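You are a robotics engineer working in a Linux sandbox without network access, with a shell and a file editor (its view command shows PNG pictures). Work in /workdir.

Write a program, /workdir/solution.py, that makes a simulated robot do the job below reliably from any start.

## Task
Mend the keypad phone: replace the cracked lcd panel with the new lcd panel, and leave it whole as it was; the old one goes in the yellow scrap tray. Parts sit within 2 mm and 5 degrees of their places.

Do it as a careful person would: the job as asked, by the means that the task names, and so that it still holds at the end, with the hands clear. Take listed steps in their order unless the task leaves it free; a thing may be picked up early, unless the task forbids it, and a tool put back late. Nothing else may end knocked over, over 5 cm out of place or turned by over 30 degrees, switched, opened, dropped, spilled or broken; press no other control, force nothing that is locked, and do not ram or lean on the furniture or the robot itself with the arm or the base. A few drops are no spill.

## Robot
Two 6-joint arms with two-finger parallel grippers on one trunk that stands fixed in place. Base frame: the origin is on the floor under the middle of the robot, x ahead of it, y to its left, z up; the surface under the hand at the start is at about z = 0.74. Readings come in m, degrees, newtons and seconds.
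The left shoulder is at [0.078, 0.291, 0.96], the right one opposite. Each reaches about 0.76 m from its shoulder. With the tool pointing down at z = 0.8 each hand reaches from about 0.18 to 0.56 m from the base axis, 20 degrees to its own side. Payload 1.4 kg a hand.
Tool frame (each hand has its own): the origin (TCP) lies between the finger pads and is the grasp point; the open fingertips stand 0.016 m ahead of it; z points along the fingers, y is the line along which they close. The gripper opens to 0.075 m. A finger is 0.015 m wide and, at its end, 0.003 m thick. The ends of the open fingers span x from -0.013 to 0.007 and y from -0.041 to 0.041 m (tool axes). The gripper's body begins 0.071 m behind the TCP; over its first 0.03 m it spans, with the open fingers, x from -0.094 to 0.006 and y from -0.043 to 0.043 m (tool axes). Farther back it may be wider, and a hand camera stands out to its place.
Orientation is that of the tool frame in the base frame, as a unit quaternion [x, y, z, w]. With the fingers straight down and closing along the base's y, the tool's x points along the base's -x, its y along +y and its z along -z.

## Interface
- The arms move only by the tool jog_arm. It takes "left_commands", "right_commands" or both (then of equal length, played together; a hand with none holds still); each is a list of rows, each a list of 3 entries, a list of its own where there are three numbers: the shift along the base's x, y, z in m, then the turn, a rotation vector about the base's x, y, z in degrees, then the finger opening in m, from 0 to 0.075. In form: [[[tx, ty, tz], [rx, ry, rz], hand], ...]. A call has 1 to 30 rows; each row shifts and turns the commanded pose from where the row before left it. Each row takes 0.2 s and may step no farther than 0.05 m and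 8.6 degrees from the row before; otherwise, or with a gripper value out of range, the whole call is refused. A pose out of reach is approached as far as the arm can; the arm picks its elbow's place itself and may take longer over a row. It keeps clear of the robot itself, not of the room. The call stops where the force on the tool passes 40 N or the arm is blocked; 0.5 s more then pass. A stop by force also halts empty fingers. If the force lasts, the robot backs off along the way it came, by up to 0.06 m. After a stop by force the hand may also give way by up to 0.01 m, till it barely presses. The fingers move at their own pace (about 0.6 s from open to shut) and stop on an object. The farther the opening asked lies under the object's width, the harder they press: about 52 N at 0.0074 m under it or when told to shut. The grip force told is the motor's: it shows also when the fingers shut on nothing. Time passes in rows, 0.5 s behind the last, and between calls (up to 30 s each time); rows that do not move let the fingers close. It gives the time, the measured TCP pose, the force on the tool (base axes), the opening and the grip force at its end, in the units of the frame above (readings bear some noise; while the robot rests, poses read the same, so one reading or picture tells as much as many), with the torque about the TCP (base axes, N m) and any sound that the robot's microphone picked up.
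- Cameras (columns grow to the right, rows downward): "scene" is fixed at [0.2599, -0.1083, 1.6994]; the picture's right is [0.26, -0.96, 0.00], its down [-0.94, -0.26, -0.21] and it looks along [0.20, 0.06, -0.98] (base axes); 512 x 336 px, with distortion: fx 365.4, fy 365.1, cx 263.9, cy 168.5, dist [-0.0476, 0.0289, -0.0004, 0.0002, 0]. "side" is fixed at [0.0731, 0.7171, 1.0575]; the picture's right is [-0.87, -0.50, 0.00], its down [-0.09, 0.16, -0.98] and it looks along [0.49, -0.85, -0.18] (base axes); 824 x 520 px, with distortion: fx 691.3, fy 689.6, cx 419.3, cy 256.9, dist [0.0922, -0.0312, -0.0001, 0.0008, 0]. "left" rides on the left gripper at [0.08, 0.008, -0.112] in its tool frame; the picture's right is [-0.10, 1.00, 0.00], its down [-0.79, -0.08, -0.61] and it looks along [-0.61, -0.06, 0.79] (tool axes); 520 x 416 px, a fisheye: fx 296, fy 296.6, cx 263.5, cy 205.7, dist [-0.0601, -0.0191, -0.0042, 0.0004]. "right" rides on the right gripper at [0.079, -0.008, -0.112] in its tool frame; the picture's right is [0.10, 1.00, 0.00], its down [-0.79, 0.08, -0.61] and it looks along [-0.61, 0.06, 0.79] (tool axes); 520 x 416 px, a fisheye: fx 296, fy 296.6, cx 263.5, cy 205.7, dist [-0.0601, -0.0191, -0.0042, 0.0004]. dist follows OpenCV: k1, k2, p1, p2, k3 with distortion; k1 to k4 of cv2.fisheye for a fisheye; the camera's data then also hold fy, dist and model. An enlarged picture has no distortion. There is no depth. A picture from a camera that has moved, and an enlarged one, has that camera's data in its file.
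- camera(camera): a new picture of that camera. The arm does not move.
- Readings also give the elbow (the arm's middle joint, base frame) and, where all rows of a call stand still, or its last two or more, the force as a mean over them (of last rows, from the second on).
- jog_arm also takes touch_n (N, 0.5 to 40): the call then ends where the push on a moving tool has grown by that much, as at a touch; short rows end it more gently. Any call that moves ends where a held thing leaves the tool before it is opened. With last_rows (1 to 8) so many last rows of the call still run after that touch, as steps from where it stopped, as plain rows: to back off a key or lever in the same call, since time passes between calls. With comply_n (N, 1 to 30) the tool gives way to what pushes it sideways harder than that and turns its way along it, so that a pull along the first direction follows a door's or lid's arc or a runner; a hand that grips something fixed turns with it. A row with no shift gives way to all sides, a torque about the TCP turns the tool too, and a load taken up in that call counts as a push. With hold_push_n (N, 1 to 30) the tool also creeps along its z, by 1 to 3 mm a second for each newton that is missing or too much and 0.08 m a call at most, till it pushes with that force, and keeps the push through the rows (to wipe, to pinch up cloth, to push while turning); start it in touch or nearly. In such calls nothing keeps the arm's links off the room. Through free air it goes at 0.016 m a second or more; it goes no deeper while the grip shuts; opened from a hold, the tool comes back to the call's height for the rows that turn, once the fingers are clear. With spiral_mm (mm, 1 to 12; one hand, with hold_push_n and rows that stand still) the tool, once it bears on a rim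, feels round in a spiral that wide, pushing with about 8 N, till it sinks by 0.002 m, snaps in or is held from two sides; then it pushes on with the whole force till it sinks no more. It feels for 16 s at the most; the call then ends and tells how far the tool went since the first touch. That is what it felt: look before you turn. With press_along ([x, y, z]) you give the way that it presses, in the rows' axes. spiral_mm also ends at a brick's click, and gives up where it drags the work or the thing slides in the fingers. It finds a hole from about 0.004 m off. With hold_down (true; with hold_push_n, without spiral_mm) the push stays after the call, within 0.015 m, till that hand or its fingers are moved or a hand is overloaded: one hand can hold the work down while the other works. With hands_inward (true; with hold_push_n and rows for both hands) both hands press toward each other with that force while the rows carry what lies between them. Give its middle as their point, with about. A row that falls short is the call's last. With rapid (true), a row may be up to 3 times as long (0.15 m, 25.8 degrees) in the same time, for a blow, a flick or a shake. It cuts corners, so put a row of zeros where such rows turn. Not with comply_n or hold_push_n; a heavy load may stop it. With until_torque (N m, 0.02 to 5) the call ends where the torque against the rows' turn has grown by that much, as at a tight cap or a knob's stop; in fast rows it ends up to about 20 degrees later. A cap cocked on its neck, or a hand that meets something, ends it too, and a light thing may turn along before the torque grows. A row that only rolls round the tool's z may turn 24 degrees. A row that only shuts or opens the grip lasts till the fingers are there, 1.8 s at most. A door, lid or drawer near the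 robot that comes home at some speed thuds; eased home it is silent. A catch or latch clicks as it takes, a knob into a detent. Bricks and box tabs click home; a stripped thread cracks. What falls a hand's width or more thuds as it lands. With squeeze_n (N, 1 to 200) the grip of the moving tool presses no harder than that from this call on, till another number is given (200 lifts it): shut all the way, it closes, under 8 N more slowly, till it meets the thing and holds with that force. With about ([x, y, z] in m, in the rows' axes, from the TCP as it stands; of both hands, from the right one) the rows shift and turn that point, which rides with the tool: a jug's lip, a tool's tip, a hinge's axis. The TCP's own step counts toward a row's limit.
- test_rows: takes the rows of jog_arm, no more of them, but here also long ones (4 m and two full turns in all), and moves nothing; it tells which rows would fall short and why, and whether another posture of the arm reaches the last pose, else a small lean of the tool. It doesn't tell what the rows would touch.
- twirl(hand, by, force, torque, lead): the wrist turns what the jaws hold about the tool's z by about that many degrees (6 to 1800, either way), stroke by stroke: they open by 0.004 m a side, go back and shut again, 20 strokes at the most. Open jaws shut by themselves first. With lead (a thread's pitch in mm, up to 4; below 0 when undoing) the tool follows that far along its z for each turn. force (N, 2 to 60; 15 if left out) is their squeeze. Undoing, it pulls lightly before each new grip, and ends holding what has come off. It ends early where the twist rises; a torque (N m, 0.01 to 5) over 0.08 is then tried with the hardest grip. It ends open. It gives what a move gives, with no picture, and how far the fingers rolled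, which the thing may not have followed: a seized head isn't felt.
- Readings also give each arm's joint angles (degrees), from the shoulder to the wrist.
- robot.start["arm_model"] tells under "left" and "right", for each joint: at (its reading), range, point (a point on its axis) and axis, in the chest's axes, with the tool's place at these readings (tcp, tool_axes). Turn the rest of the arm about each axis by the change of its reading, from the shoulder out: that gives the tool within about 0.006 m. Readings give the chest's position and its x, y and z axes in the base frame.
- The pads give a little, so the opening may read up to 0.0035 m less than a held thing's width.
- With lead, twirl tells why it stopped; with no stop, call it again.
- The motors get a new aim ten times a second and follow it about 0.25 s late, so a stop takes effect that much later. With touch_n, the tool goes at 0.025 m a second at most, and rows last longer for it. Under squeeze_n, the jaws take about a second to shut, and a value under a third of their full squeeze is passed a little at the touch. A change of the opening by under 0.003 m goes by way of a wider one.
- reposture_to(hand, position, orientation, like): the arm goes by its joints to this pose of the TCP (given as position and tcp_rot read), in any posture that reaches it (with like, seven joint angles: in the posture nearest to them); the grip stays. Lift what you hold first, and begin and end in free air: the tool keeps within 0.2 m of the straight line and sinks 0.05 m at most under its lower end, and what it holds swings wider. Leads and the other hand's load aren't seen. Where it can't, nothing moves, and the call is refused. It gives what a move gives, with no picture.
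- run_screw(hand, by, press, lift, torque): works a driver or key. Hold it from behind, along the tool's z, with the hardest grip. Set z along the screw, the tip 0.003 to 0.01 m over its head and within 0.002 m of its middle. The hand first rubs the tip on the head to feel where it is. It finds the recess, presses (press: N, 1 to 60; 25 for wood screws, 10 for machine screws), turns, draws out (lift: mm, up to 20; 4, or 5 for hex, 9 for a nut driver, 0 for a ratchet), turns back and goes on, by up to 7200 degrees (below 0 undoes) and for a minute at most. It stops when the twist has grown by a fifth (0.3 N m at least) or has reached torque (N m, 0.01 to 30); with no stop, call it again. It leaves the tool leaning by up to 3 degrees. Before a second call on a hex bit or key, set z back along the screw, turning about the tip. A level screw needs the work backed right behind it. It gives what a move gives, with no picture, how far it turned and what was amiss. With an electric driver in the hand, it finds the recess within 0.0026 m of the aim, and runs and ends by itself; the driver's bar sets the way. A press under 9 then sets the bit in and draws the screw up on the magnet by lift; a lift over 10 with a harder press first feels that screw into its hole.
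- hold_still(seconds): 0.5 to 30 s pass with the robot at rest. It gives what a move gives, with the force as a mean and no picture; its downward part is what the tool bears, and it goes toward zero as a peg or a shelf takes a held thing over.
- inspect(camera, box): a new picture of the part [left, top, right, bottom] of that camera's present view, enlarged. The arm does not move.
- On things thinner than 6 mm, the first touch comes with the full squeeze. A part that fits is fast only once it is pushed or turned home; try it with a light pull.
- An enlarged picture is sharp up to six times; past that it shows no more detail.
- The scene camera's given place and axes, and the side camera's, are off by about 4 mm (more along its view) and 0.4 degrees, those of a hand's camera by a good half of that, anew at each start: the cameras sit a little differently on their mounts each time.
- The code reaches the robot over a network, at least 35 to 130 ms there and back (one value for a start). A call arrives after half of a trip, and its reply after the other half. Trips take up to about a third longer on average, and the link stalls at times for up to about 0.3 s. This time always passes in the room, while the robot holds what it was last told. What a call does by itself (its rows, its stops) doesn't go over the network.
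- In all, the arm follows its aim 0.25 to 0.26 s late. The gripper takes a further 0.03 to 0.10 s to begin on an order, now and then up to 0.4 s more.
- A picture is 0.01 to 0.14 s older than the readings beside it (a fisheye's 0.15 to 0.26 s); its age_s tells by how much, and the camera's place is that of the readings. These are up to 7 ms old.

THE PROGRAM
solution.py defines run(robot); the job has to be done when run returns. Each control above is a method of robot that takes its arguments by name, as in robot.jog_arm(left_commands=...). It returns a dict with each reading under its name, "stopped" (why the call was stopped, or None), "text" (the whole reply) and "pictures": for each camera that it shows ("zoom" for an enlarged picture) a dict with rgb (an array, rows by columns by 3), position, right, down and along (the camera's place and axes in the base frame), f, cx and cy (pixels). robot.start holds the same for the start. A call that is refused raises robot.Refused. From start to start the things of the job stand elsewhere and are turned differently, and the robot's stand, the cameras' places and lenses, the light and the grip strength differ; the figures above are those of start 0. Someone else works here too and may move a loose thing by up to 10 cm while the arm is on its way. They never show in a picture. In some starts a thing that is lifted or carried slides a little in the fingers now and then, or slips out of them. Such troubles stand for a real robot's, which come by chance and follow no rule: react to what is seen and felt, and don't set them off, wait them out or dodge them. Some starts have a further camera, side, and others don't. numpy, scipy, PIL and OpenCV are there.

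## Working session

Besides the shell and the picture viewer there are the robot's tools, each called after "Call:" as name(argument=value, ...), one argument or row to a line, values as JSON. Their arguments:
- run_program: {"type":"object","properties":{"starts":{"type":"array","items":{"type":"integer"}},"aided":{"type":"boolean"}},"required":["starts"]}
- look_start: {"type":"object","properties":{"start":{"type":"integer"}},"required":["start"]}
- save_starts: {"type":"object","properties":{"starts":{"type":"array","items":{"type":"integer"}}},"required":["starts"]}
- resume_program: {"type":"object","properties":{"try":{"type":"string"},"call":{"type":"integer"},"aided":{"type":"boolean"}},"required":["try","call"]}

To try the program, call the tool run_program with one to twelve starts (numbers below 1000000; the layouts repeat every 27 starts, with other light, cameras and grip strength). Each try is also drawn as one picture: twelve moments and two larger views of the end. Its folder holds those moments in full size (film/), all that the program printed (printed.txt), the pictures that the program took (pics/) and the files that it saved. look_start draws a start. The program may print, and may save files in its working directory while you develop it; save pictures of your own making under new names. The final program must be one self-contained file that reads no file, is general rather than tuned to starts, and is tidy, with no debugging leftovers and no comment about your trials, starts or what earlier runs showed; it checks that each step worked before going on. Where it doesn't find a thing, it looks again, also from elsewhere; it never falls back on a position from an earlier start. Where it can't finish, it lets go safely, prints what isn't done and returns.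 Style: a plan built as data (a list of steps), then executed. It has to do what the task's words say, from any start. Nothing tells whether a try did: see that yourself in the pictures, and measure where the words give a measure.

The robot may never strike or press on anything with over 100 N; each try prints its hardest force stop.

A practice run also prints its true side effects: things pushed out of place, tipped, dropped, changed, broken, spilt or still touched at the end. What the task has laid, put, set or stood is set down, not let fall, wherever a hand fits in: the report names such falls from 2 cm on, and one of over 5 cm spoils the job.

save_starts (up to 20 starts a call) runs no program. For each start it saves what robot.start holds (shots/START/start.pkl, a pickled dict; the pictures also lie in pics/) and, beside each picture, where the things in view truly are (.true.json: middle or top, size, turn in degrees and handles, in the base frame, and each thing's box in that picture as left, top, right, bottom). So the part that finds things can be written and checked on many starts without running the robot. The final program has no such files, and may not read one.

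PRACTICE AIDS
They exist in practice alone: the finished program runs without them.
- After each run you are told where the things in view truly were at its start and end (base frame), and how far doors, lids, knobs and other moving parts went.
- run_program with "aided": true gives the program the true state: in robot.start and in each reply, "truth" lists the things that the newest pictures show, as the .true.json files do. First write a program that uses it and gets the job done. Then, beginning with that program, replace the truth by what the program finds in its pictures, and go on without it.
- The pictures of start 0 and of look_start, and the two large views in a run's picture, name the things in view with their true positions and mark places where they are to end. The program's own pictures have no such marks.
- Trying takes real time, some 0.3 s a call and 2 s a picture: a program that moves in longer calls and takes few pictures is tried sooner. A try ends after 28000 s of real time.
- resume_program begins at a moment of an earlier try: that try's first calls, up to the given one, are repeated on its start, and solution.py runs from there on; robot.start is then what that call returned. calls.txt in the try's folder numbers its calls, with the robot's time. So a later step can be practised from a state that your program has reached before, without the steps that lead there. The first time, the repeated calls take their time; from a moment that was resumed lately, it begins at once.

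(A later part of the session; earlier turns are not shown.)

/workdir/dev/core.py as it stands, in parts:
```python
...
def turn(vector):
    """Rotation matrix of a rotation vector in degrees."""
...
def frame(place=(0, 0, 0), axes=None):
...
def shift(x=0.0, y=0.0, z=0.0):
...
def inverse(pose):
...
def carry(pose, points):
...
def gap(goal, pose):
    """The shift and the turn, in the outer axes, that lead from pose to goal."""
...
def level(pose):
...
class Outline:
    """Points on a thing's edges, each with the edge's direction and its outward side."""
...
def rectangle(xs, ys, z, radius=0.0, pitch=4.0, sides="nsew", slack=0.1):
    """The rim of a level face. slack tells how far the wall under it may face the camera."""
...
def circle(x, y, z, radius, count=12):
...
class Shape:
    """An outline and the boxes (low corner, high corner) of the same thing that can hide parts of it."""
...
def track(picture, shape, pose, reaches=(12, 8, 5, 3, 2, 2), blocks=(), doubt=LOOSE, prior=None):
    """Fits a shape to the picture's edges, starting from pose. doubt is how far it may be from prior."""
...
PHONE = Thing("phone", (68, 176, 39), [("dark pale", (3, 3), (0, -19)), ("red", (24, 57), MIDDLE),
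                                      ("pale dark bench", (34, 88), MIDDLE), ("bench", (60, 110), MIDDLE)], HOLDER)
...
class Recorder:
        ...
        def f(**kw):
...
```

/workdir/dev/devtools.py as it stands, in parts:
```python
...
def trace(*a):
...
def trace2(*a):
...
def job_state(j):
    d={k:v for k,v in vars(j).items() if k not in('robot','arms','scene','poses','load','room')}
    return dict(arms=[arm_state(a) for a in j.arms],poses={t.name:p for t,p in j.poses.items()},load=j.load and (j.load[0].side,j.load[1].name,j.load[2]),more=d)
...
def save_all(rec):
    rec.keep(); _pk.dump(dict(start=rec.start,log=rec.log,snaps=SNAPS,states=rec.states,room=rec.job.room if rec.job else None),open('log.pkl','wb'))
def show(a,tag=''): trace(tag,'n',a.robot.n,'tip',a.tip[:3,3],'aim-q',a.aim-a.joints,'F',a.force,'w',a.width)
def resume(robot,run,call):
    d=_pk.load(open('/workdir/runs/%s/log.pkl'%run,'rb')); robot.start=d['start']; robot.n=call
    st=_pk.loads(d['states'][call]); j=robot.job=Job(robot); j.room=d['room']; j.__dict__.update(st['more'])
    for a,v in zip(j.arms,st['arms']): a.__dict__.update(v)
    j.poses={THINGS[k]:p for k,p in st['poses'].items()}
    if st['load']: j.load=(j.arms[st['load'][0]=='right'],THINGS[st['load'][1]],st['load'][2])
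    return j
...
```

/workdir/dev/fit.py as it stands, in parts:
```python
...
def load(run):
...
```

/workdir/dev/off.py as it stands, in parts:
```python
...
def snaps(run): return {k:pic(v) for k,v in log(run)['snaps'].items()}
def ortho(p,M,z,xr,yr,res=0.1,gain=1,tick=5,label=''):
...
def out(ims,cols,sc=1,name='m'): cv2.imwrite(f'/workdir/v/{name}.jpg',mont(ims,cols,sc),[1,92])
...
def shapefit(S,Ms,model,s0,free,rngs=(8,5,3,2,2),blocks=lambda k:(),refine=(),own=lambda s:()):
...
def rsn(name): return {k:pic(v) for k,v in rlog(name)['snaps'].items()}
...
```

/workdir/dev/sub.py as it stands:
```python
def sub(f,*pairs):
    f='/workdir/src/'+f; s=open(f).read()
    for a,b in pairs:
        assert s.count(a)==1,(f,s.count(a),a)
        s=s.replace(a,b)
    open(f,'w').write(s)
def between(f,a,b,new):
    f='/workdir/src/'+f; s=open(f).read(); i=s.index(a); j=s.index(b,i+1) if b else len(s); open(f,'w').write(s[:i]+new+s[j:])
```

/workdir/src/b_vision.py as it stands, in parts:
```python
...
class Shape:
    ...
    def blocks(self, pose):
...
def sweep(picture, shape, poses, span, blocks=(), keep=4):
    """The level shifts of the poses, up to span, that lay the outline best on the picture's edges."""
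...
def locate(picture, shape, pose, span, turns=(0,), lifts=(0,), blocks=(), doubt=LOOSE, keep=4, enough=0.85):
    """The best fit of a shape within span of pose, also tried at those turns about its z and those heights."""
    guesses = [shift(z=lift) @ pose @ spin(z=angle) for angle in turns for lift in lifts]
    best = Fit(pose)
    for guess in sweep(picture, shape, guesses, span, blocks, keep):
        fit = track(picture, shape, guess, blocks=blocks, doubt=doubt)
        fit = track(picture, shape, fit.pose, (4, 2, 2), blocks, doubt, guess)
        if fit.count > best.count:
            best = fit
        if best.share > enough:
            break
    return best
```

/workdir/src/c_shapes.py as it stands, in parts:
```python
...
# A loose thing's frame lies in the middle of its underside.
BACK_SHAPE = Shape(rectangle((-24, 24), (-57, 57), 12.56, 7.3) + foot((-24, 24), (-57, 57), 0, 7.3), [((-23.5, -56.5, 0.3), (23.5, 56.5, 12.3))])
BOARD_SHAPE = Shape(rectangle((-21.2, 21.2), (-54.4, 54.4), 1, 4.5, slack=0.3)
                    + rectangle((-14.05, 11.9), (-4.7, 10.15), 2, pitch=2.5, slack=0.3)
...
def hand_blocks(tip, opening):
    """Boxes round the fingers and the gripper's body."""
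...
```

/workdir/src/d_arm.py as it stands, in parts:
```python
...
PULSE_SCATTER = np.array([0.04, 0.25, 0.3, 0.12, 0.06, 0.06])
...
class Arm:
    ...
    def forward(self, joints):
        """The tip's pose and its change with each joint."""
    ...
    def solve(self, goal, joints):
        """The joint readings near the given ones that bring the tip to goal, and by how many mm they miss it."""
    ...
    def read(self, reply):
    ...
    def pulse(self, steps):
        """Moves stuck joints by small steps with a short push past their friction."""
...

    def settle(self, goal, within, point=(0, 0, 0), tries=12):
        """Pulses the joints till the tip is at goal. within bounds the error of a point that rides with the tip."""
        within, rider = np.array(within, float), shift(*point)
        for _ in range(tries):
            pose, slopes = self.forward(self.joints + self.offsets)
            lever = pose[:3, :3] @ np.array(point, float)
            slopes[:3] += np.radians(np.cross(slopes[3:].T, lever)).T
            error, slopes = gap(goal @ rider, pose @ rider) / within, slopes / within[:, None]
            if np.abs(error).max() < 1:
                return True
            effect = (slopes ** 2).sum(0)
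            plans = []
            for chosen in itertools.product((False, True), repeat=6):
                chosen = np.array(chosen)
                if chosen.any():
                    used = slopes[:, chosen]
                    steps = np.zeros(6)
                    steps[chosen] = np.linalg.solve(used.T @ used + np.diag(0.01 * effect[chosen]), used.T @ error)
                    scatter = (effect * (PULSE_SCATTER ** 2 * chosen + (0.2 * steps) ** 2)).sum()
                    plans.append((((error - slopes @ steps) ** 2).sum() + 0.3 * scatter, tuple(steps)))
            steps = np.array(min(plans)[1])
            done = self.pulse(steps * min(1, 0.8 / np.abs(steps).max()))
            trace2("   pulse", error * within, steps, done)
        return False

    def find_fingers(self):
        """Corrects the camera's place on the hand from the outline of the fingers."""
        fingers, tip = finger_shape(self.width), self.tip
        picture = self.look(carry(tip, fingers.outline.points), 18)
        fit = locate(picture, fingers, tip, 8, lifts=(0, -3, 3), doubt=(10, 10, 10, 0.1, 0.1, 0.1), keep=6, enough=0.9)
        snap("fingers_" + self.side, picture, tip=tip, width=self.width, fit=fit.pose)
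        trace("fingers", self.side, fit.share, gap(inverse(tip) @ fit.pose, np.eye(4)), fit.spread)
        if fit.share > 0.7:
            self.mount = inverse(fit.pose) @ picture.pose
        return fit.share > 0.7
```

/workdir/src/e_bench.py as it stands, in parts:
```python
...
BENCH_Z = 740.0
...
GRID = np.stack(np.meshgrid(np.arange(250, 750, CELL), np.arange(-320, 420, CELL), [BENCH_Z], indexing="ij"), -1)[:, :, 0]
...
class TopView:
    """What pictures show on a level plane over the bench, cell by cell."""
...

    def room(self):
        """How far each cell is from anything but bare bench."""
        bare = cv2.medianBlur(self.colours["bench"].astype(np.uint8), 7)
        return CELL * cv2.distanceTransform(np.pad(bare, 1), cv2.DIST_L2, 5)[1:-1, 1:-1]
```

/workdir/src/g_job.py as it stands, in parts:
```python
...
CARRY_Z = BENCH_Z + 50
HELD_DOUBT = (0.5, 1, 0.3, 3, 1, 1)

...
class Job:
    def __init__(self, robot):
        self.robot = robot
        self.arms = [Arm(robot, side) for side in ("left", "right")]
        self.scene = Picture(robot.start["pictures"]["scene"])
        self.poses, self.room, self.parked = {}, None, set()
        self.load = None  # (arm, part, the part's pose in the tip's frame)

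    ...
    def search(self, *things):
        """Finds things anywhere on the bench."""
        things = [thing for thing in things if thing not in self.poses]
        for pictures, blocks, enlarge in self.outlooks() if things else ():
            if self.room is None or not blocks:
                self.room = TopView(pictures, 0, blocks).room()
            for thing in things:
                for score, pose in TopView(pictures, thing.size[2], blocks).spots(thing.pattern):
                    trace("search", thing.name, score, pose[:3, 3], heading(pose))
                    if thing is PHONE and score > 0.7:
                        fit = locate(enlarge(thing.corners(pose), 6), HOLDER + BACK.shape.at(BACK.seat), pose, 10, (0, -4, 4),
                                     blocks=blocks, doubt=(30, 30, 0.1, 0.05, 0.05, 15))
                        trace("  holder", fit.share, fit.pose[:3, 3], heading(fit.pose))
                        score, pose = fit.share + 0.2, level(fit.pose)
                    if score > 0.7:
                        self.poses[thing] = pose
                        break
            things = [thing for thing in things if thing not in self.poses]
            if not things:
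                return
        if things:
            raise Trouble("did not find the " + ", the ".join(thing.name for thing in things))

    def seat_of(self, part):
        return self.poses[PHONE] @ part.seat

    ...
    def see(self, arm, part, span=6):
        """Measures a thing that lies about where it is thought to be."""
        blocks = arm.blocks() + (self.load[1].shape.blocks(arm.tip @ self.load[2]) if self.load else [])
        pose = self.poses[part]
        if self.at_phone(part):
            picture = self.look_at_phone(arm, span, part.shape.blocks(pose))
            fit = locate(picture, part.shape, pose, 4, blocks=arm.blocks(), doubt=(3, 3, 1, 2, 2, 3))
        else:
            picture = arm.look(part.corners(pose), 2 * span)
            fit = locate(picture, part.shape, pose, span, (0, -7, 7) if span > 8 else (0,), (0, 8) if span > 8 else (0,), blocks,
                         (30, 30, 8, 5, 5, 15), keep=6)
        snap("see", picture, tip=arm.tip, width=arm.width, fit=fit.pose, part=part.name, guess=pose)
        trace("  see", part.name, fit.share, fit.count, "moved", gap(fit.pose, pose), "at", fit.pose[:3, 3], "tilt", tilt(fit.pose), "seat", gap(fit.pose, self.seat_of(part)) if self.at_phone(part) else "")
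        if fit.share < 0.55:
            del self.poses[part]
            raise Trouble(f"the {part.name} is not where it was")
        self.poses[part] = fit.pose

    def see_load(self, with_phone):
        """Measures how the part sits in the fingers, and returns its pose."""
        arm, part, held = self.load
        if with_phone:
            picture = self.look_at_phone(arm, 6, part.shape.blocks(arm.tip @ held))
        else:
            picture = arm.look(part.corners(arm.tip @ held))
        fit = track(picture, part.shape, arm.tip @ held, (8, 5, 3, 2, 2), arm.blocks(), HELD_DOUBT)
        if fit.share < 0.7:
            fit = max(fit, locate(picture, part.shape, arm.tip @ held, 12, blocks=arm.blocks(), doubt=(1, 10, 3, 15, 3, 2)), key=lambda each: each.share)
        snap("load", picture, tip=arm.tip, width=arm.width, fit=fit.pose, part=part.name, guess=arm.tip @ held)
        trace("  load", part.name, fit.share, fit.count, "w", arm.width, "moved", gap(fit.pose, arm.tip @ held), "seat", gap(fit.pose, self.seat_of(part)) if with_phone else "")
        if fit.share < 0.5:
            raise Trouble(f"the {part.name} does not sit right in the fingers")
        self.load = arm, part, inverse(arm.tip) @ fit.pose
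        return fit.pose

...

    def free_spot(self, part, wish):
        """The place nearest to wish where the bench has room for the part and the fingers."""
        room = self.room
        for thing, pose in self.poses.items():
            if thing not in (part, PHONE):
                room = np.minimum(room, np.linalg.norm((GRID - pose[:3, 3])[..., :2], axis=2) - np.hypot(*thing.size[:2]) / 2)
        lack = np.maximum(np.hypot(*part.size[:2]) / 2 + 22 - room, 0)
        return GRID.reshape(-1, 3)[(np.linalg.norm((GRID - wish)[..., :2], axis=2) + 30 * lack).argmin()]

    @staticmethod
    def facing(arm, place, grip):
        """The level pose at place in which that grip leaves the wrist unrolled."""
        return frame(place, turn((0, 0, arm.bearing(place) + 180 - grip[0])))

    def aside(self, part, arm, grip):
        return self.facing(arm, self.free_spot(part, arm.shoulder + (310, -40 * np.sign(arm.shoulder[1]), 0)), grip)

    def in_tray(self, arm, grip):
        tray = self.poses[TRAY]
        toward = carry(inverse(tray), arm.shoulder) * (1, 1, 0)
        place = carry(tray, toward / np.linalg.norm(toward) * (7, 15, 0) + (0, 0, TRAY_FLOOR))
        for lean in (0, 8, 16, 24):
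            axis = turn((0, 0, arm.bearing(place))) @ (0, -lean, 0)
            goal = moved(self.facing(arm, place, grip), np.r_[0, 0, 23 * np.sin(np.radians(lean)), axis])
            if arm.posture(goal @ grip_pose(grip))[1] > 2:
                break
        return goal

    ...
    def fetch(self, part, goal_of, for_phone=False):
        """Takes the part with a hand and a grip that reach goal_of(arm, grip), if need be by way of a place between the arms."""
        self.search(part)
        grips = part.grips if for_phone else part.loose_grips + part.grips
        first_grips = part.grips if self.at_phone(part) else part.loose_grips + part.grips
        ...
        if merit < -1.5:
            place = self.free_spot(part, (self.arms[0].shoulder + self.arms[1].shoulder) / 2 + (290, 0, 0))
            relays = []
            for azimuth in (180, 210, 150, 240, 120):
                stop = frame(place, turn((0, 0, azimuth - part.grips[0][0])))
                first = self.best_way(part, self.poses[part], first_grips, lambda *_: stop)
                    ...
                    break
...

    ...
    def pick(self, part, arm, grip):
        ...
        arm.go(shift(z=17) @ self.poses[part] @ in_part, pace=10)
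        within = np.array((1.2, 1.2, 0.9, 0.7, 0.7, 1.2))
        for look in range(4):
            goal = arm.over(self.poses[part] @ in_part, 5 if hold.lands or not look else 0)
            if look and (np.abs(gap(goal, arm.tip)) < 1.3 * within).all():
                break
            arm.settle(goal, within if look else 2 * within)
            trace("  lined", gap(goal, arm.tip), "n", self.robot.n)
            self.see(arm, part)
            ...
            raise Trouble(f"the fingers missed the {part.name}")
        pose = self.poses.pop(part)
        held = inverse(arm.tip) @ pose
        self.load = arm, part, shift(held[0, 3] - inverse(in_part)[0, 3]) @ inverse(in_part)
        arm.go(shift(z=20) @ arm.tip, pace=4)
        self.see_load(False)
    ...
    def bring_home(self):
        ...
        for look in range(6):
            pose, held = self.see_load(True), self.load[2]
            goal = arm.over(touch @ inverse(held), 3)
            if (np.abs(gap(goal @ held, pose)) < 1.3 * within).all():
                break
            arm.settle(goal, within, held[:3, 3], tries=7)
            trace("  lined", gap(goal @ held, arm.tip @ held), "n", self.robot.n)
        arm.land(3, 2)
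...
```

```bash
cd /workdir && sed -n 1,50p runs/024_start0/trace2.txt | cut -c1-200; cd dev; python3 sn.py 024_start0 012ph 014see 032see 061 067 069see
```

```text
1    go [ 0.34 -0.41 -0.96  0.47  0.07 -0.11] [-1.00  1.00 -1.00 -1.00 -1.00 -1.00] [0.00 0.00 0.00 0.00 0.00 0.00] [0.45 1.50 0.70 0.90 0.80 0.70]
3    go [ 0.60 -0.81 -0.48  0.55 -0.30 -0.10] [-1.00  1.00 -1.00 -1.00 -0.48 -1.00] [0.00 0.00 0.00 0.00 0.00 0.00] [0.45 1.50 0.70 0.90 0.80 0.70]
8    go [-0.11  0.12  0.80 -0.46  0.19 -0.00] [ 1.00  1.00 -1.00  1.00 -1.00 -1.00] [ 0.12 -0.16 -0.10  0.11  0.00 -0.02] [0.33 1.34 0.80 0.79 0.80 0.72]
10    go [ 0.06 -0.43 -0.42  0.30 -0.16 -0.48] [-1.00  1.00 -1.00  1.00 -1.00 -1.00] [ 0.10 -0.14  0.06  0.02  0.04 -0.02] [0.31 1.36 0.64 0.70 0.76 0.72]
11    go [ 0.03 -0.28  0.17 -0.29  0.10 -0.00] [ 1.00  1.00 -1.00 -1.00 -1.00 -1.00] [ 0.07 -0.08 -0.19  0.09  0.01 -0.02] [0.38 1.42 0.89 0.81 0.79 0.72]
13    go [ 0.04  0.26 -0.16 -0.56 -0.08 -0.01] [ 1.00  1.00  1.00 -1.00 -1.00  1.00] [ 0.07 -0.14 -0.16  0.04  0.03 -0.02] [0.39 1.36 0.86 0.86 0.77 0.72]
15    go [-0.02  0.84 -0.72  0.55 -0.05  0.04] [-1.00  1.00 -1.00  1.00 -1.00 -1.00] [ 0.07 -0.09 -0.19 -0.08  0.03 -0.02] [0.39 1.41 0.83 0.98 0.77 0.72]
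16    pulse [  0.61  -0.14 -16.02  -0.01   0.10   0.07] [ 0.00  1.33  1.06 -2.18  0.00  0.10] [-0.02  0.38  0.80 -0.78  0.02  0.11]
17    pulse [ 2.07 -0.91 -9.33 -0.16 -0.27 -0.06] [ 0.00  1.09  0.00 -1.27 -0.04 -0.08] [-0.06  0.44  0.18 -0.95 -0.01 -0.20]
18    pulse [ 0.19 -0.75 -4.80 -0.04  0.03  0.08] [ 0.08  0.56  0.00 -0.48  0.00  0.13] [ 0.12  0.77 -0.02 -0.31 -0.02  0.00]
20    pulse [ 0.49  1.43 -4.02 -0.52 -3.16  0.14] [ 0.00  0.00  0.85 -1.52  0.55 -0.99] [-0.03  0.02  0.13 -0.98  0.40 -0.50]
21    pulse [-3.02  1.17 -2.97 -0.62 -2.26  0.63] [ 0.00  0.00  0.70 -0.55  0.09 -0.53] [ 0.02 -0.01  0.78 -0.51  0.39 -0.38]
22    pulse [-1.28 -0.48  0.62 -1.07 -2.40  1.04] [ 0.00  0.00  0.00 -0.14 -0.29 -0.10] [ 0.03  0.01  0.01 -0.20 -0.37 -0.22]
23    pulse [-1.39  1.17  0.48 -0.66 -2.34  1.28] [-0.07  0.00  0.00  0.00  0.00 -0.06] [ 0.00  0.03 -0.07  0.02  0.07 -0.00]
24    pulse [-1.63  1.04  0.46 -0.72 -2.30  1.29] [-0.09  0.00  0.00  0.00 -0.09 -0.14] [-0.13 -0.01 -0.01 -0.01 -0.19 -0.09]
25    pulse [-1.98  0.62  0.19 -0.53 -2.33  1.25] [0.05 0.00 0.00 0.10 0.11 0.09] [ 0.11  0.02 -0.41  0.58  0.13  0.09]
26    pulse [-1.36  0.96 -1.31 -0.71 -2.46  1.27] [ 0.00  0.00  0.31 -0.37  0.12  0.09] [-0.03  0.00  0.33 -0.36 -0.02  0.18]
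27    pulse [-1.44  0.72  0.14 -0.69 -2.44  1.06] [ 0.00  0.00  0.00  0.00  0.07 -0.07] [-0.06 -0.01 -0.01 -0.00  0.22  0.01]
28    pulse [-2.01 -0.39  0.13 -0.90 -2.34  1.00] [ 0.07  0.00  0.00  0.00 -0.11 -0.11] [ 0.07 -0.02 -0.01 -0.00 -0.05 -0.10]
29    pulse [-1.76  0.36 -0.14 -0.84 -2.32  1.16] [ 0.00  0.00  0.00  0.00 -0.04 -0.08] [-0.06  0.02 -0.04  0.00  0.01 -0.19]
30    pulse [-1.93 -0.07 -0.12 -0.83 -2.31  1.30] [0.08 0.00 0.00 0.00 0.00 0.07] [ 0.10 -0.04  0.02  0.08  0.01  0.10]
31    pulse [-1.33  0.61 -0.34 -0.86 -2.37  1.30] [0.00 0.00 0.00 0.00 0.04 0.16] [ 0.05  0.03  0.01 -0.10  0.01  0.28]
33    pulse [-2.36  0.26 -0.24 -0.86 -2.39  1.04] [ 0.05  0.00  0.00  0.10  0.00 -0.14] [ 0.08  0.01 -0.17  0.14 -0.01 -0.21]
34    pulse [-2.11  1.03 -0.90 -0.84 -2.38  1.33] [ 0.00 -0.87  1.88 -1.33  0.05  0.34] [-0.03  0.03  0.66 -0.61  0.13  0.12]
35    pulse [-1.59  0.08  2.34 -0.99 -2.42  1.18] [ 0.00 -1.08  1.61 -1.03 -0.15  0.23] [-0.08 -0.08  0.59 -0.32 -0.11  0.00]
36    pulse [-0.40 -0.67  4.08 -0.93 -2.62  1.09] [ 0.09 -1.19  1.39 -0.99  0.00  0.28] [ 0.02 -0.43  1.23 -0.61 -0.01  0.19]
37    pulse [ 1.90 -1.32  5.74 -0.99 -2.80  0.92] [ 0.07 -0.69  0.00 -0.27  0.00  0.05] [-0.01 -0.16 -0.52 -0.28 -0.01  0.00]
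38    pulse [-2.50  0.13  2.11 -0.67 -1.90  0.90] [ 0.08 -0.97  1.41 -0.68  0.00  0.17] [ 0.08 -0.45  1.11 -0.52  0.02  0.10]
39    pulse [-0.21 -0.00  3.10 -0.74 -2.03  0.89] [ 0.00 -0.37  0.00  0.00  0.00 -0.10] [-0.08 -0.05 -0.03 -0.00  0.00 -0.18]
40    pulse [-0.71 -0.58  2.49 -0.71 -1.95  0.98] [ 0.09 -0.30  0.00  0.00  0.00  0.00] [ 0.08 -0.34 -0.04 -0.08 -0.02 -0.02]
41    pulse [-2.00  0.71 -0.60 -0.56 -1.51  1.08] [0.06 0.00 0.00 0.24 0.15 0.27] [ 0.10 -0.01  0.04  0.23  0.21  0.41]
42    pulse [-1.00  0.51 -0.32 -0.85 -1.69  0.78] [0.00 0.00 0.00 0.00 0.00 0.02] [-0.09  0.02 -0.08  0.01 -0.08 -0.02]
43    pulse [-1.50  0.14 -0.52 -0.76 -1.68  0.70] [ 0.04  0.00  0.00  0.00  0.00 -0.18] [ 0.03 -0.01  0.02 -0.06 -0.03 -0.11]
44    pulse [-1.44  0.54 -0.54 -0.71 -1.64  0.84] [ 0.00  0.00  0.00  0.00  0.04 -0.17] [-0.05 -0.03  0.00  0.02  0.11 -0.18]
46    pulse [-0.63  0.55 -0.20 -0.79 -1.76  1.02] [-0.05  0.00  0.00  0.00 -0.07  0.26] [-0.06 -0.00  0.00  0.01 -0.10  0.37]
47    pulse [-1.00  0.36 -0.27 -0.70 -1.79  0.59] [ 0.00  0.00  0.00  0.00  0.00 -0.10] [-0.01  0.00 -0.00 -0.00 -0.00 -0.08]
48    pulse [-0.99  0.26 -0.27 -0.70 -1.79  0.66] [ 0.00  0.00  0.00  0.00  0.00 -0.05] [ 0.01 -0.01  0.00  0.01 -0.00  0.00]
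49    pulse [-0.93  0.35 -0.35 -0.69 -1.79  0.67] [ 0.00  0.00  0.00  0.00  0.00 -0.01] [ 0.01  0.00 -0.00 -0.00 -0.00  0.00]
50    pulse [-0.92  0.44 -0.35 -0.69 -1.79  0.67] [0.00 0.00 0.00 0.00 0.04 0.00] [-0.01 -0.02 -0.01 -0.01  0.10 -0.00]
51    pulse [-1.20  0.08 -0.46 -0.77 -1.73  0.67] [ 0.03  0.00  0.00  0.00  0.00 -0.06] [ 0.04  0.01  0.01  0.02 -0.07 -0.02]
52    pulse [-0.80  0.57 -0.35 -0.72 -1.79  0.73] [0.00 0.00 0.00 0.00 0.07 0.05] [-0.03 -0.01  0.00  0.00  0.08  0.10]
53    pulse [-1.09  0.06 -0.35 -0.79 -1.76  0.59] [ 0.00  0.00  0.00  0.00 -0.07 -0.10] [ 0.03  0.01 -0.14  0.05 -0.02 -0.18]
54    pulse [-1.31  0.57 -0.90 -0.74 -1.68  0.81] [-0.08  0.00  0.27 -0.28 -0.18 -0.12] [-0.07  0.03  0.24 -0.27 -0.27 -0.01]
55    pulse [-1.09  0.78  0.21 -0.49 -1.77  0.75] [-0.05  0.00  0.00  0.00  0.00 -0.16] [-0.06 -0.05  0.07 -0.01  0.08 -0.29]
56    pulse [-1.02 -0.01  0.15 -0.56 -1.75  0.98] [ 0.00  0.00  0.00  0.00 -0.09  0.17] [-0.01 -0.00 -0.01 -0.00 -0.07  0.19]
57    pulse [-1.20  0.12  0.06 -0.49 -1.76  0.77] [0.03 0.00 0.00 0.00 0.00 0.00] [ 0.05 -0.01  0.00  0.01  0.02 -0.02]
60    go [ 0.03 -0.40  0.35  0.24 -0.01  0.01] [-0.00 -1.00 -1.00  1.00 -0.00  0.00] [ 0.01 -0.40 -0.16 -0.06 -0.15 -0.12] [0.39 1.58 0.97 1.09 0.77 0.71]
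62    go [-0.21 -0.55 -0.11 -0.03  0.11 -0.15] [-1.00  1.00  1.00 -1.00  1.00 -1.00] [ 0.01 -0.48 -0.09 -0.01 -0.15 -0.12] [0.39 1.66 0.90 1.13 0.77 0.71]
63    pulse [-5.31  2.44 -8.82  0.39  1.64  0.06] [-0.20  1.72  0.00 -0.09  0.11 -0.16] [ 0.00  1.42  0.01 -0.19  0.01 -0.02]
66    go [-0.04  0.53 -0.01  0.28  0.00  0.01] [ 0.00 -1.00 -1.00  1.00  0.00  0.00] [-0.03 -0.69 -0.11  0.03 -0.10 -0.14] [0.39 1.55 0.88 1.14 0.80 0.71]
```

View /workdir/v/m.jpg

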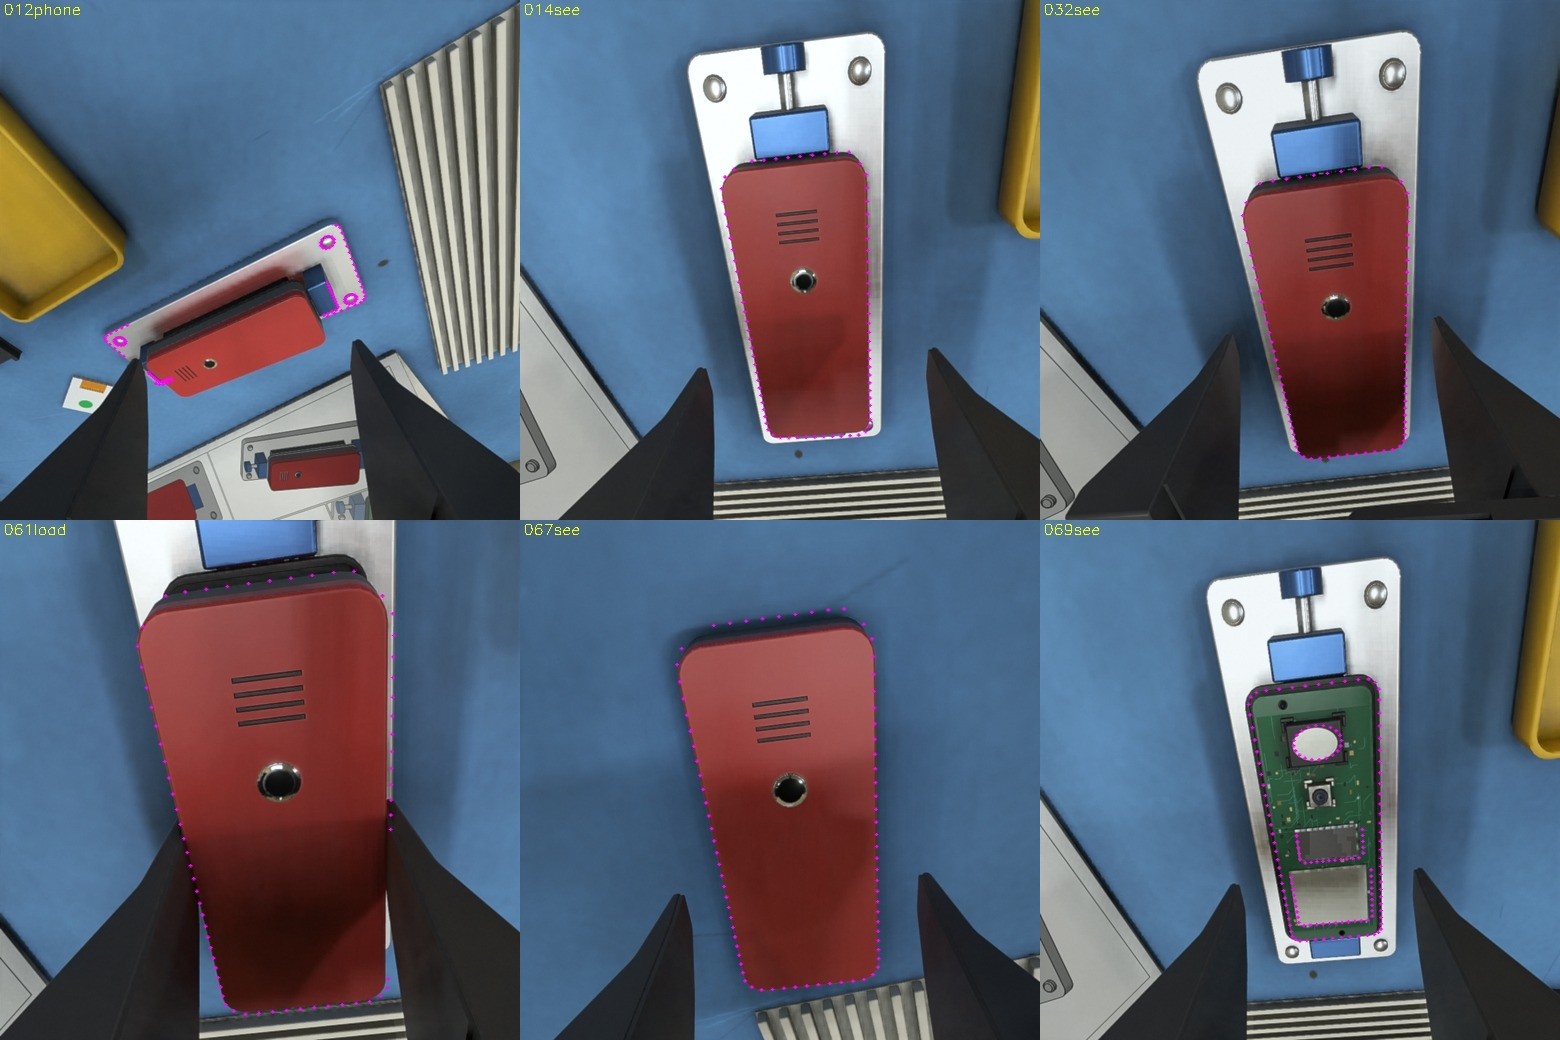

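```bash
cd /workdir/dev && cat > t12.py <<'E'
from off import *
S=rsn('024_start0'); F=shift(522.95,98.09,739.95)
C=snaps('013'); A=snaps('015')
ims=[ortho(S['032see'],F,39.56,(-30,30),(-68,20),0.11,1.3),ortho(S['061load'],S['061load'].fit,12.56,(-30,30),(-68,20),0.11,1.3)]
for p in (C['s1'],C['s2']): ims.append(cv2.resize((255*(p.rgb[...,::-1]/255)**0.7).astype(np.uint8),(800,505)))
out(ims,2)
E
python3 t12.py
```

```text
(no output)
```

View /workdir/v/m.jpg

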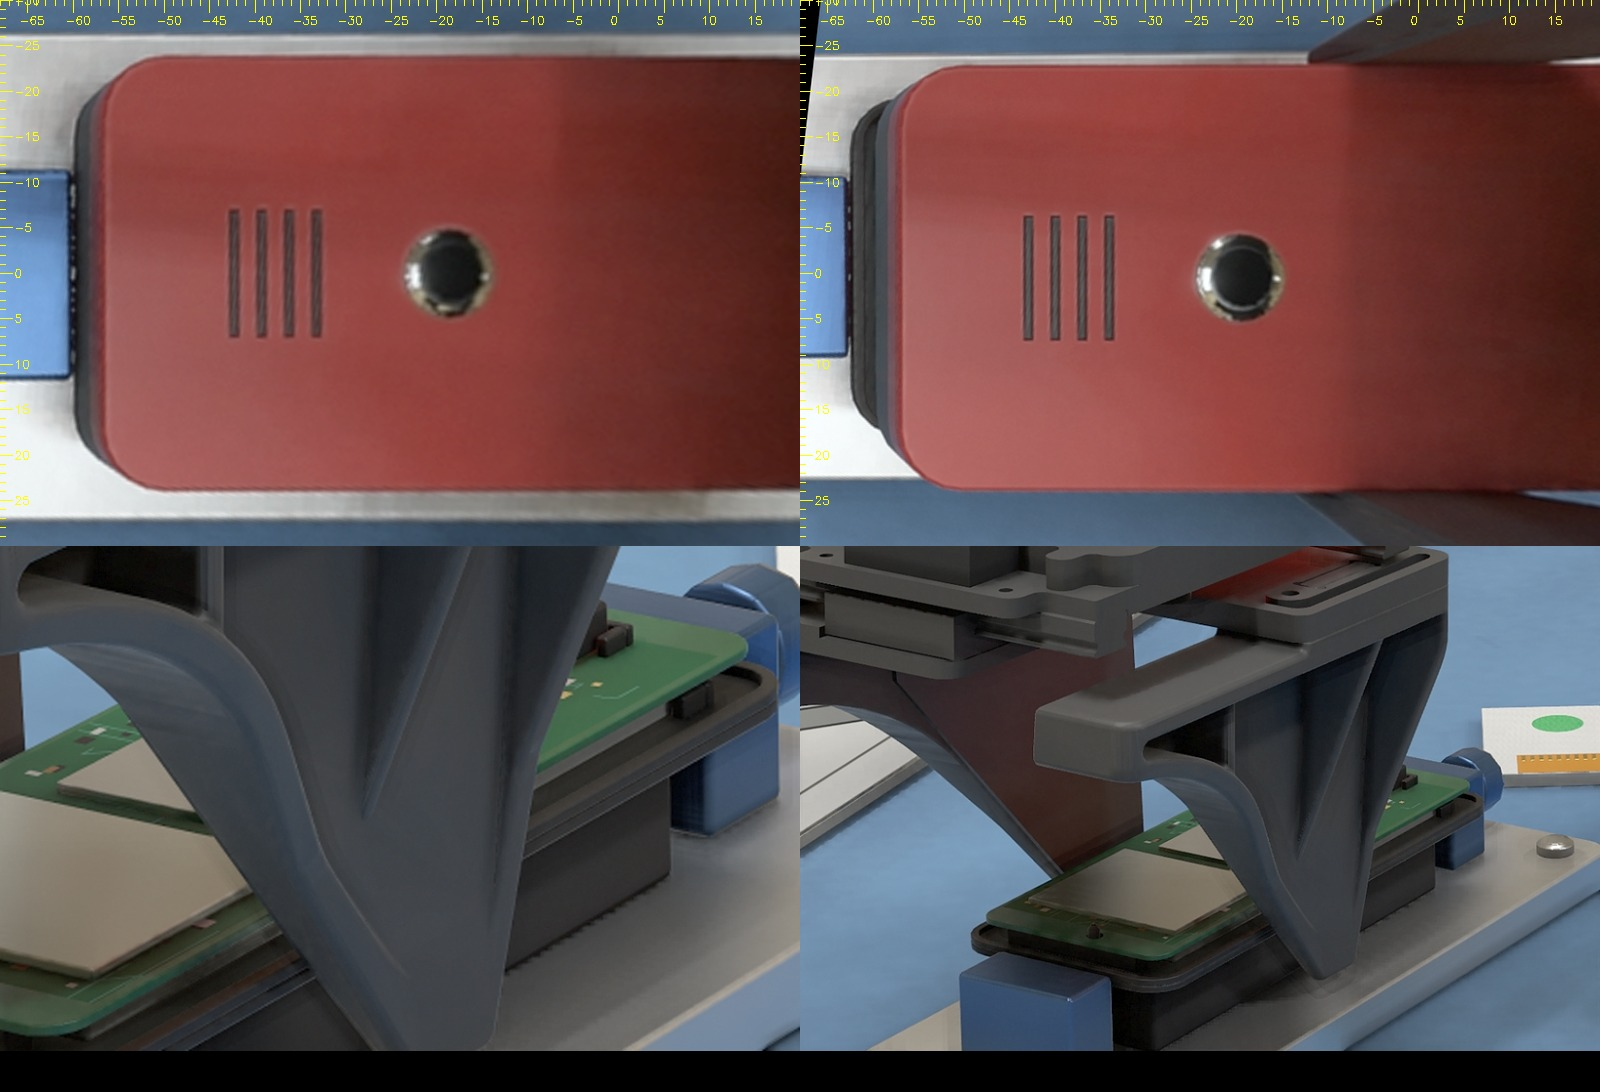

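```bash
cd /workdir/dev && cat > t12.py <<'E'
from off import *
S=rsn('024_start0'); F=shift(522.95,98.09,739.95)
Ms={k:F@shift(z=27) for k in ('014see','019see','032see','045see','058see')}
Ms['067see']=level(S['067see'].fit)@shift(0,0.8,1.3); Ms['061load']=S['061load'].guess
def model(s):
    z=s['z']
    o=rectangle((-24,24),(-57,57),z,7.3)
    return (o+circle(0,s['ly'],z,s['lr'],16)+Outline([(x,y,z) for y in (s['g0'],s['g1']) for x in np.linspace(-6,6,7)],[(1,0,0)]*14,np.zeros((14,3)),1.0)
      +Outline([(x,s['n'],z) for x in np.linspace(-16,16,9)],[(1,0,0)]*9,np.zeros((9,3)),1.0))
s0=dict(z=12.56,ly=-18.6,lr=5,g0=-42.9,g1=-32.6,n=-56.7)
s1,M2=shapefit(S,Ms,model,s0,list(s0),rngs=(5,3,2,2),refine={'067see':'a','061load':'b'})
for k in Ms:
    p=S[k]; f=track(p,Shape(model(s1)),M2[k],(3,2,2),hand_blocks(p.tip,p.width)); print(k,f.share,f.count,gap(f.pose,Ms[k]),f.spread)
E
python3 t12.py
```

```text
{'z': 12.54, 'ly': -18.78, 'lr': 4.68, 'g0': -42.91, 'g1': -32.66, 'n': -56.48} med 0.17 749
014see 0.8796296296296297 95 [ 0.08 -0.07 -0.05  0.10 -0.04 -0.03] [0.09 0.08 0.15 0.16 0.51 0.06]
019see 0.9439252336448598 101 [ 0.05  0.02 -0.02  0.01 -0.03  0.02] [0.06 0.07 0.11 0.10 0.35 0.05]
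032see 0.9532710280373832 102 [ 0.03  0.03 -0.02 -0.01  0.03  0.00] [0.05 0.07 0.10 0.09 0.33 0.05]
045see 0.9345794392523364 100 [ 0.04  0.01 -0.01 -0.01  0.03  0.01] [0.05 0.07 0.10 0.09 0.34 0.05]
058see 0.9439252336448598 101 [ 0.06  0.01 -0.00 -0.00 -0.01  0.01] [0.06 0.07 0.11 0.09 0.35 0.05]
067see 0.8785046728971962 94 [ 0.71 -0.13 -1.53  0.52 -0.15 -0.04] [0.05 0.08 0.14 0.11 0.31 0.05]
061load 0.5643564356435643 57 [-0.03  0.34 -0.32  0.38 -0.44  0.88] [0.05 0.06 0.10 0.10 0.31 0.05]
```

```bash
cd /workdir/dev && python3 - <<'E'
from sub import *
between('c_shapes.py','BACK_SHAPE','BOARD_SHAPE','''BACK_SHAPE = Shape(rectangle((-24, 24), (-57, 57), 12.55, 7.3) + circle(0, -18.78, 12.55, 4.7, 16)
                   + rectangle((-7, 7), (-42.9, -32.65), 12.55, pitch=1.8, sides="ns", slack=1)
                   + rectangle((-17, 17), (-56.5, 0), 12.55, sides="s", slack=1), [((-24, -57, 0), (24, 57, 12.4))])
''')
between('b_vision.py','    for guess in sweep(picture, shape, guesses','    return best','''    for guess, reaches in itertools.product(sweep(picture, shape, guesses, span, blocks, keep), ((5, 3), (12, 8, 5, 3))):
        fit = track(picture, shape, guess, reaches + (3, 2, 2), blocks, doubt)
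        if fit.count > best.count:
            best = fit
        if best.share > enough:
            break
''')
between('d_arm.py','    def settle(','    def find_fingers','''    def off(self, goal, point=(0, 0, 0)):
        """By how much a point that rides with the tip misses its goal, and its change with each joint, in the goal's axes."""
        pose, slopes = self.forward(self.joints + self.offsets)
        slopes[:3] += np.radians(np.cross(slopes[3:].T, pose[:3, :3] @ point)).T
        axes = np.kron(np.eye(2), goal[:3, :3].T)
        return axes @ gap(goal @ shift(*point), pose @ shift(*point)), axes @ slopes

    def settle(self, goal, within, point=(0, 0, 0), tries=10):
        """Pulses as few joints as will do till the tip is at goal, within those bounds."""
        for _ in range(tries):
            error, slopes = self.off(goal, point)
            error, slopes = error / within, slopes / np.array(within)[:, None]
            if np.abs(error).max() < 1:
                return
            effect = (slopes ** 2).sum(0)
            plans = []
            for chosen, damping in itertools.product(np.array(list(itertools.product((False, True), repeat=6)))[1:], (1e-2, 2e-3, 3e-4)):
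                used, steps = slopes[:, chosen], np.zeros(6)
                steps[chosen] = np.linalg.solve(used.T @ used + np.diag(damping * effect[chosen]), used.T @ error)
                rest = error - slopes @ steps
                scatter = effect @ (PULSE_SCATTER ** 2 * chosen + (0.2 * steps) ** 2)
                plans.append((max(np.abs(rest).max(), 0.8), rest @ rest + 0.3 * scatter, tuple(steps)))
            steps = np.array(min(plans)[2])
            done = self.pulse(steps * min(1, 1.2 / np.abs(steps).max()))
            trace2("   pulse", error * within, steps, done)

''')
between('e_bench.py','    def room(self)',None,'''
def footprint(pose, size):
    """The cells under a thing."""
    return (np.abs(carry(inverse(level(pose)), GRID)[..., :2]) <= np.divide(size[:2], 2)).all(2)


''')
sub('g_job.py',('self.poses, self.room, self.parked','self.poses, self.bare, self.parked'),
('''            if self.room is None or not blocks:
                self.room = TopView(pictures, 0, blocks).room()
''','''            if not blocks:
                self.bare = cv2.medianBlur(TopView(pictures).colours["bench"].astype(np.uint8), 7) > 0
'''),
('''                    if score > 0.7:
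                        self.poses[thing] = pose
''','''                    if score > 0.7:
                        self.poses[thing] = self.resting(thing, pose, pictures[0].pose[:3, 3])
'''),
('''    def seat_of(self''','''    def resting(self, thing, pose, eye):
        """The pose of a thing that seemed from eye to lie on the bench, if really it lies in the phone."""
        if isinstance(thing, Part) and PHONE in self.poses:
            lifted = frame(pose[:3, 3] + (eye - pose[:3, 3]) * thing.seat[2, 3] / (eye[2] - BENCH_Z), pose[:3, :3])
            if (np.abs(carry(inverse(self.poses[PHONE]), lifted[:3, 3])[:2]) < (24, 70)).all():
                return lifted
        return pose

    def seat_of(self'''),
('''        pose = self.poses.pop(part)
        held = inverse(arm.tip) @ pose
        self.load = arm, part, shift(held[0, 3] - inverse(in_part)[0, 3]) @ inverse(in_part)
''','''        held = inverse(arm.tip) @ self.poses.pop(part)
        held[1:3, 3] = 0, inverse(in_part)[2, 3] if hold.lands else held[2, 3]
        self.load = arm, part, held
'''),
('HELD_DOUBT = (0.5, 1, 0.3, 3, 1, 1)','HELD_DOUBT = (0.5, 1, 0.4, 3, 1.5, 1)'),
('''        within = np.array((1.2, 1.2, 0.9, 0.7, 0.7, 1.2))
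''','''        within = np.array((2.0, 1.3, 1.0, 0.8, 1.5, 1.3))
'''),
('(np.abs(gap(goal, arm.tip)) < 1.3 * within)','(np.abs(arm.off(goal)[0]) < 1.3 * within)'),
('trace("  lined", gap(goal, arm.tip)','trace("  lined", arm.off(goal)[0]'),
('(np.abs(gap(goal @ held, pose)) < 1.3 * within)','(np.abs(arm.off(goal, held[:3, 3])[0]) < 1.3 * within)'),
('''            pose, held = self.see_load(True), self.load[2]
''','''            self.see_load(True)
            held = self.load[2]
'''),
('trace("  lined", gap(goal @ held, arm.tip @ held)','trace("  lined", arm.off(goal, held[:3, 3])[0]'),
('''        fit = track(picture, part.shape, arm.tip @ held, (8, 5, 3, 2, 2), arm.blocks(), HELD_DOUBT)
        if fit.share < 0.7:
            fit = max(fit, locate(picture, part.shape, arm.tip @ held, 12, blocks=arm.blocks(), doubt=(1, 10, 3, 15, 3, 2)), key=lambda each: each.share)
''','''        fit = refit(picture, part.shape, arm.tip @ held, arm.blocks(), HELD_DOUBT, 12)
'''),
('''            fit = locate(picture, part.shape, pose, 4, blocks=arm.blocks(), doubt=(3, 3, 1, 2, 2, 3))
''','''            fit = refit(picture, part.shape, pose, blocks, (3, 3, 1, 2, 1, 3), 8)
'''),
)
between('g_job.py','    def free_spot','    @staticmethod','''    def free_spot(self, part, wish):
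        """The pose nearest to wish, and turned like it, where the bench has room for the part and the fingers."""
        taken = ~self.bare
        for thing, pose in self.poses.items():
            if thing is not part:
                taken = taken | footprint(pose, thing.size)
        middle = np.array(taken.shape) // 2
        kernel = footprint(frame(GRID[tuple(middle)], wish[:3, :3]), np.add(part.size, (66, 40, 0)))
        kernel = kernel[middle[0] - 50:middle[0] + 51, middle[1] - 50:middle[1] + 51].astype(np.float32)
        clash = kernel.sum() - cv2.filter2D((~taken).astype(np.float32), -1, kernel, borderType=cv2.BORDER_CONSTANT)
        return frame(GRID.reshape(-1, 3)[(np.linalg.norm(GRID - wish[:3, 3], axis=2) + 3 * clash).argmin()], wish[:3, :3])

''')
between('g_job.py','    def aside(','    def in_tray','''    def aside(self, part, arm, grip):
        place = arm.shoulder * (1, 1, 0) + (310, -40 * np.sign(arm.shoulder[1]), BENCH_Z)
        return self.free_spot(part, self.facing(arm, place, grip))

''')
sub('g_job.py',('''            place = self.free_spot(part, (self.arms[0].shoulder + self.arms[1].shoulder) / 2 + (290, 0, 0))
''','''            place = (self.arms[0].shoulder + self.arms[1].shoulder) * (0.5, 0.5, 0) + (290, 0, BENCH_Z)
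'''),('stop = frame(place, turn((0, 0, azimuth - part.grips[0][0])))','stop = self.free_spot(part, frame(place, turn((0, 0, azimuth - part.grips[0][0]))))'))
s=open('/workdir/src/b_vision.py').read().rstrip()+'''


def refit(picture, shape, pose, blocks, doubt, span):
    """The fit of a shape that should be very near pose, but may have slid within span."""
    fit = track(picture, shape, pose, (5, 3, 3, 2, 2), blocks, doubt)
    if fit.share > 0.8:
        return fit
    return max(fit, locate(picture, shape, pose, span, (0, -5, 5), blocks=blocks, doubt=4 * np.array(doubt)), key=lambda each: each.share)


'''
open('/workdir/src/b_vision.py','w').write(s)
E
sed -i "s/'load','room')/'load','bare')/; s/room=rec.job.room/room=rec.job.bare/; s/j.room=d/j.bare=d/" devtools.py; cd ..; ./mk.sh dev/ehead.py dev/all.py
```

```text
(no output)
```

Call:
run_program(
  starts=[0],
)

```text
start 0: the program ran to its end; ended at 118 s after 69 calls; force stops 0; side effects: none; picture: runs/025_start0/film.png
truly, at the start (base frame, m): new lcd panel middle [0.549, -0.059, 0.742], turned -57.0 degrees; front housing middle [0.53, 0.092, 0.768], turned -90.0 degrees; rear housing middle [0.53, 0.092, 0.772], turned -90.0 degrees; red back cover middle [0.53, 0.092, 0.777], turned -90.0 degrees; scrap tray top [0.396, 0.026, 0.744], turned 2.0 degrees; yellow scrap tray middle [0.396, 0.026, 0.752], turned 2.0 degrees; purple cell middle [0.455, -0.233, 0.772], turned 98.0 degrees; purple cell middle [0.505, -0.233, 0.772], turned -90.0 degrees; purple cell middle [0.455, -0.283, 0.772], turned 145.0 degrees; purple cell middle [0.505, -0.283, 0.772], turned -43.0 degrees; purple cell middle [0.455, -0.333, 0.772], turned -168.0 degrees; purple cell middle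 [0.505, -0.333, 0.772], turned 4.0 degrees; purple cell middle [0.455, -0.383, 0.772], turned -121.0 degrees; purple cell middle [0.505, -0.383, 0.772], turned 51.0 degrees; blue control board middle [0.59, -0.308, 0.755], turned -92.0 degrees
truly, at the end (base frame, m): new lcd panel middle [0.549, -0.059, 0.742], turned -57.0 degrees; green main board middle [0.374, 0.333, 0.741], turned 173.0 degrees; tiny loudspeaker middle [0.336, 0.338, 0.743], turned 172.0 degrees; camera module middle [0.355, 0.335, 0.744], turned 173.0 degrees; front housing middle [0.53, 0.092, 0.768], turned -90.0 degrees; rear housing middle [0.366, 0.254, 0.745], turned 173.0 degrees; red back cover middle [0.366, 0.254, 0.75], turned 173.0 degrees; cracked lcd panel middle [0.384, 0.03, 0.746], turned 140.0 degrees; scrap tray top [0.396, 0.026, 0.744], turned 2.0 degrees; purple cell middle [0.455, -0.383, 0.772], turned -121.0 degrees; purple cell middle [0.455, -0.333, 0.772], turned -168.0 degrees; purple cell middle [0.505, -0.383, 0.772], turned 51.0 degrees; purple cell middle [0.455, -0.283, 0.772], turned 145.0 degrees; power bank base middle [0.515, -0.503, 0.794], turned -90.0 degrees; purple cell middle [0.505, -0.333, 0.772], turned 4.0 degrees; purple cell middle [0.455, -0.233, 0.772], turned 98.0 degrees
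put the cracked panel in the scrap tray: the cracked panel does not lie in the tray
put the cracked panel in the scrap tray: no hand can take the cracked panel where it has to go
put the cracked panel in the scrap tray: no hand can take the cracked panel where it has to go
put the cracked panel in the scrap tray: no hand can take the cracked panel where it has to go
put the cracked panel in the scrap tray: no hand can take the cracked panel where it has to go
not done: put the cracked panel in the scrap tray
```

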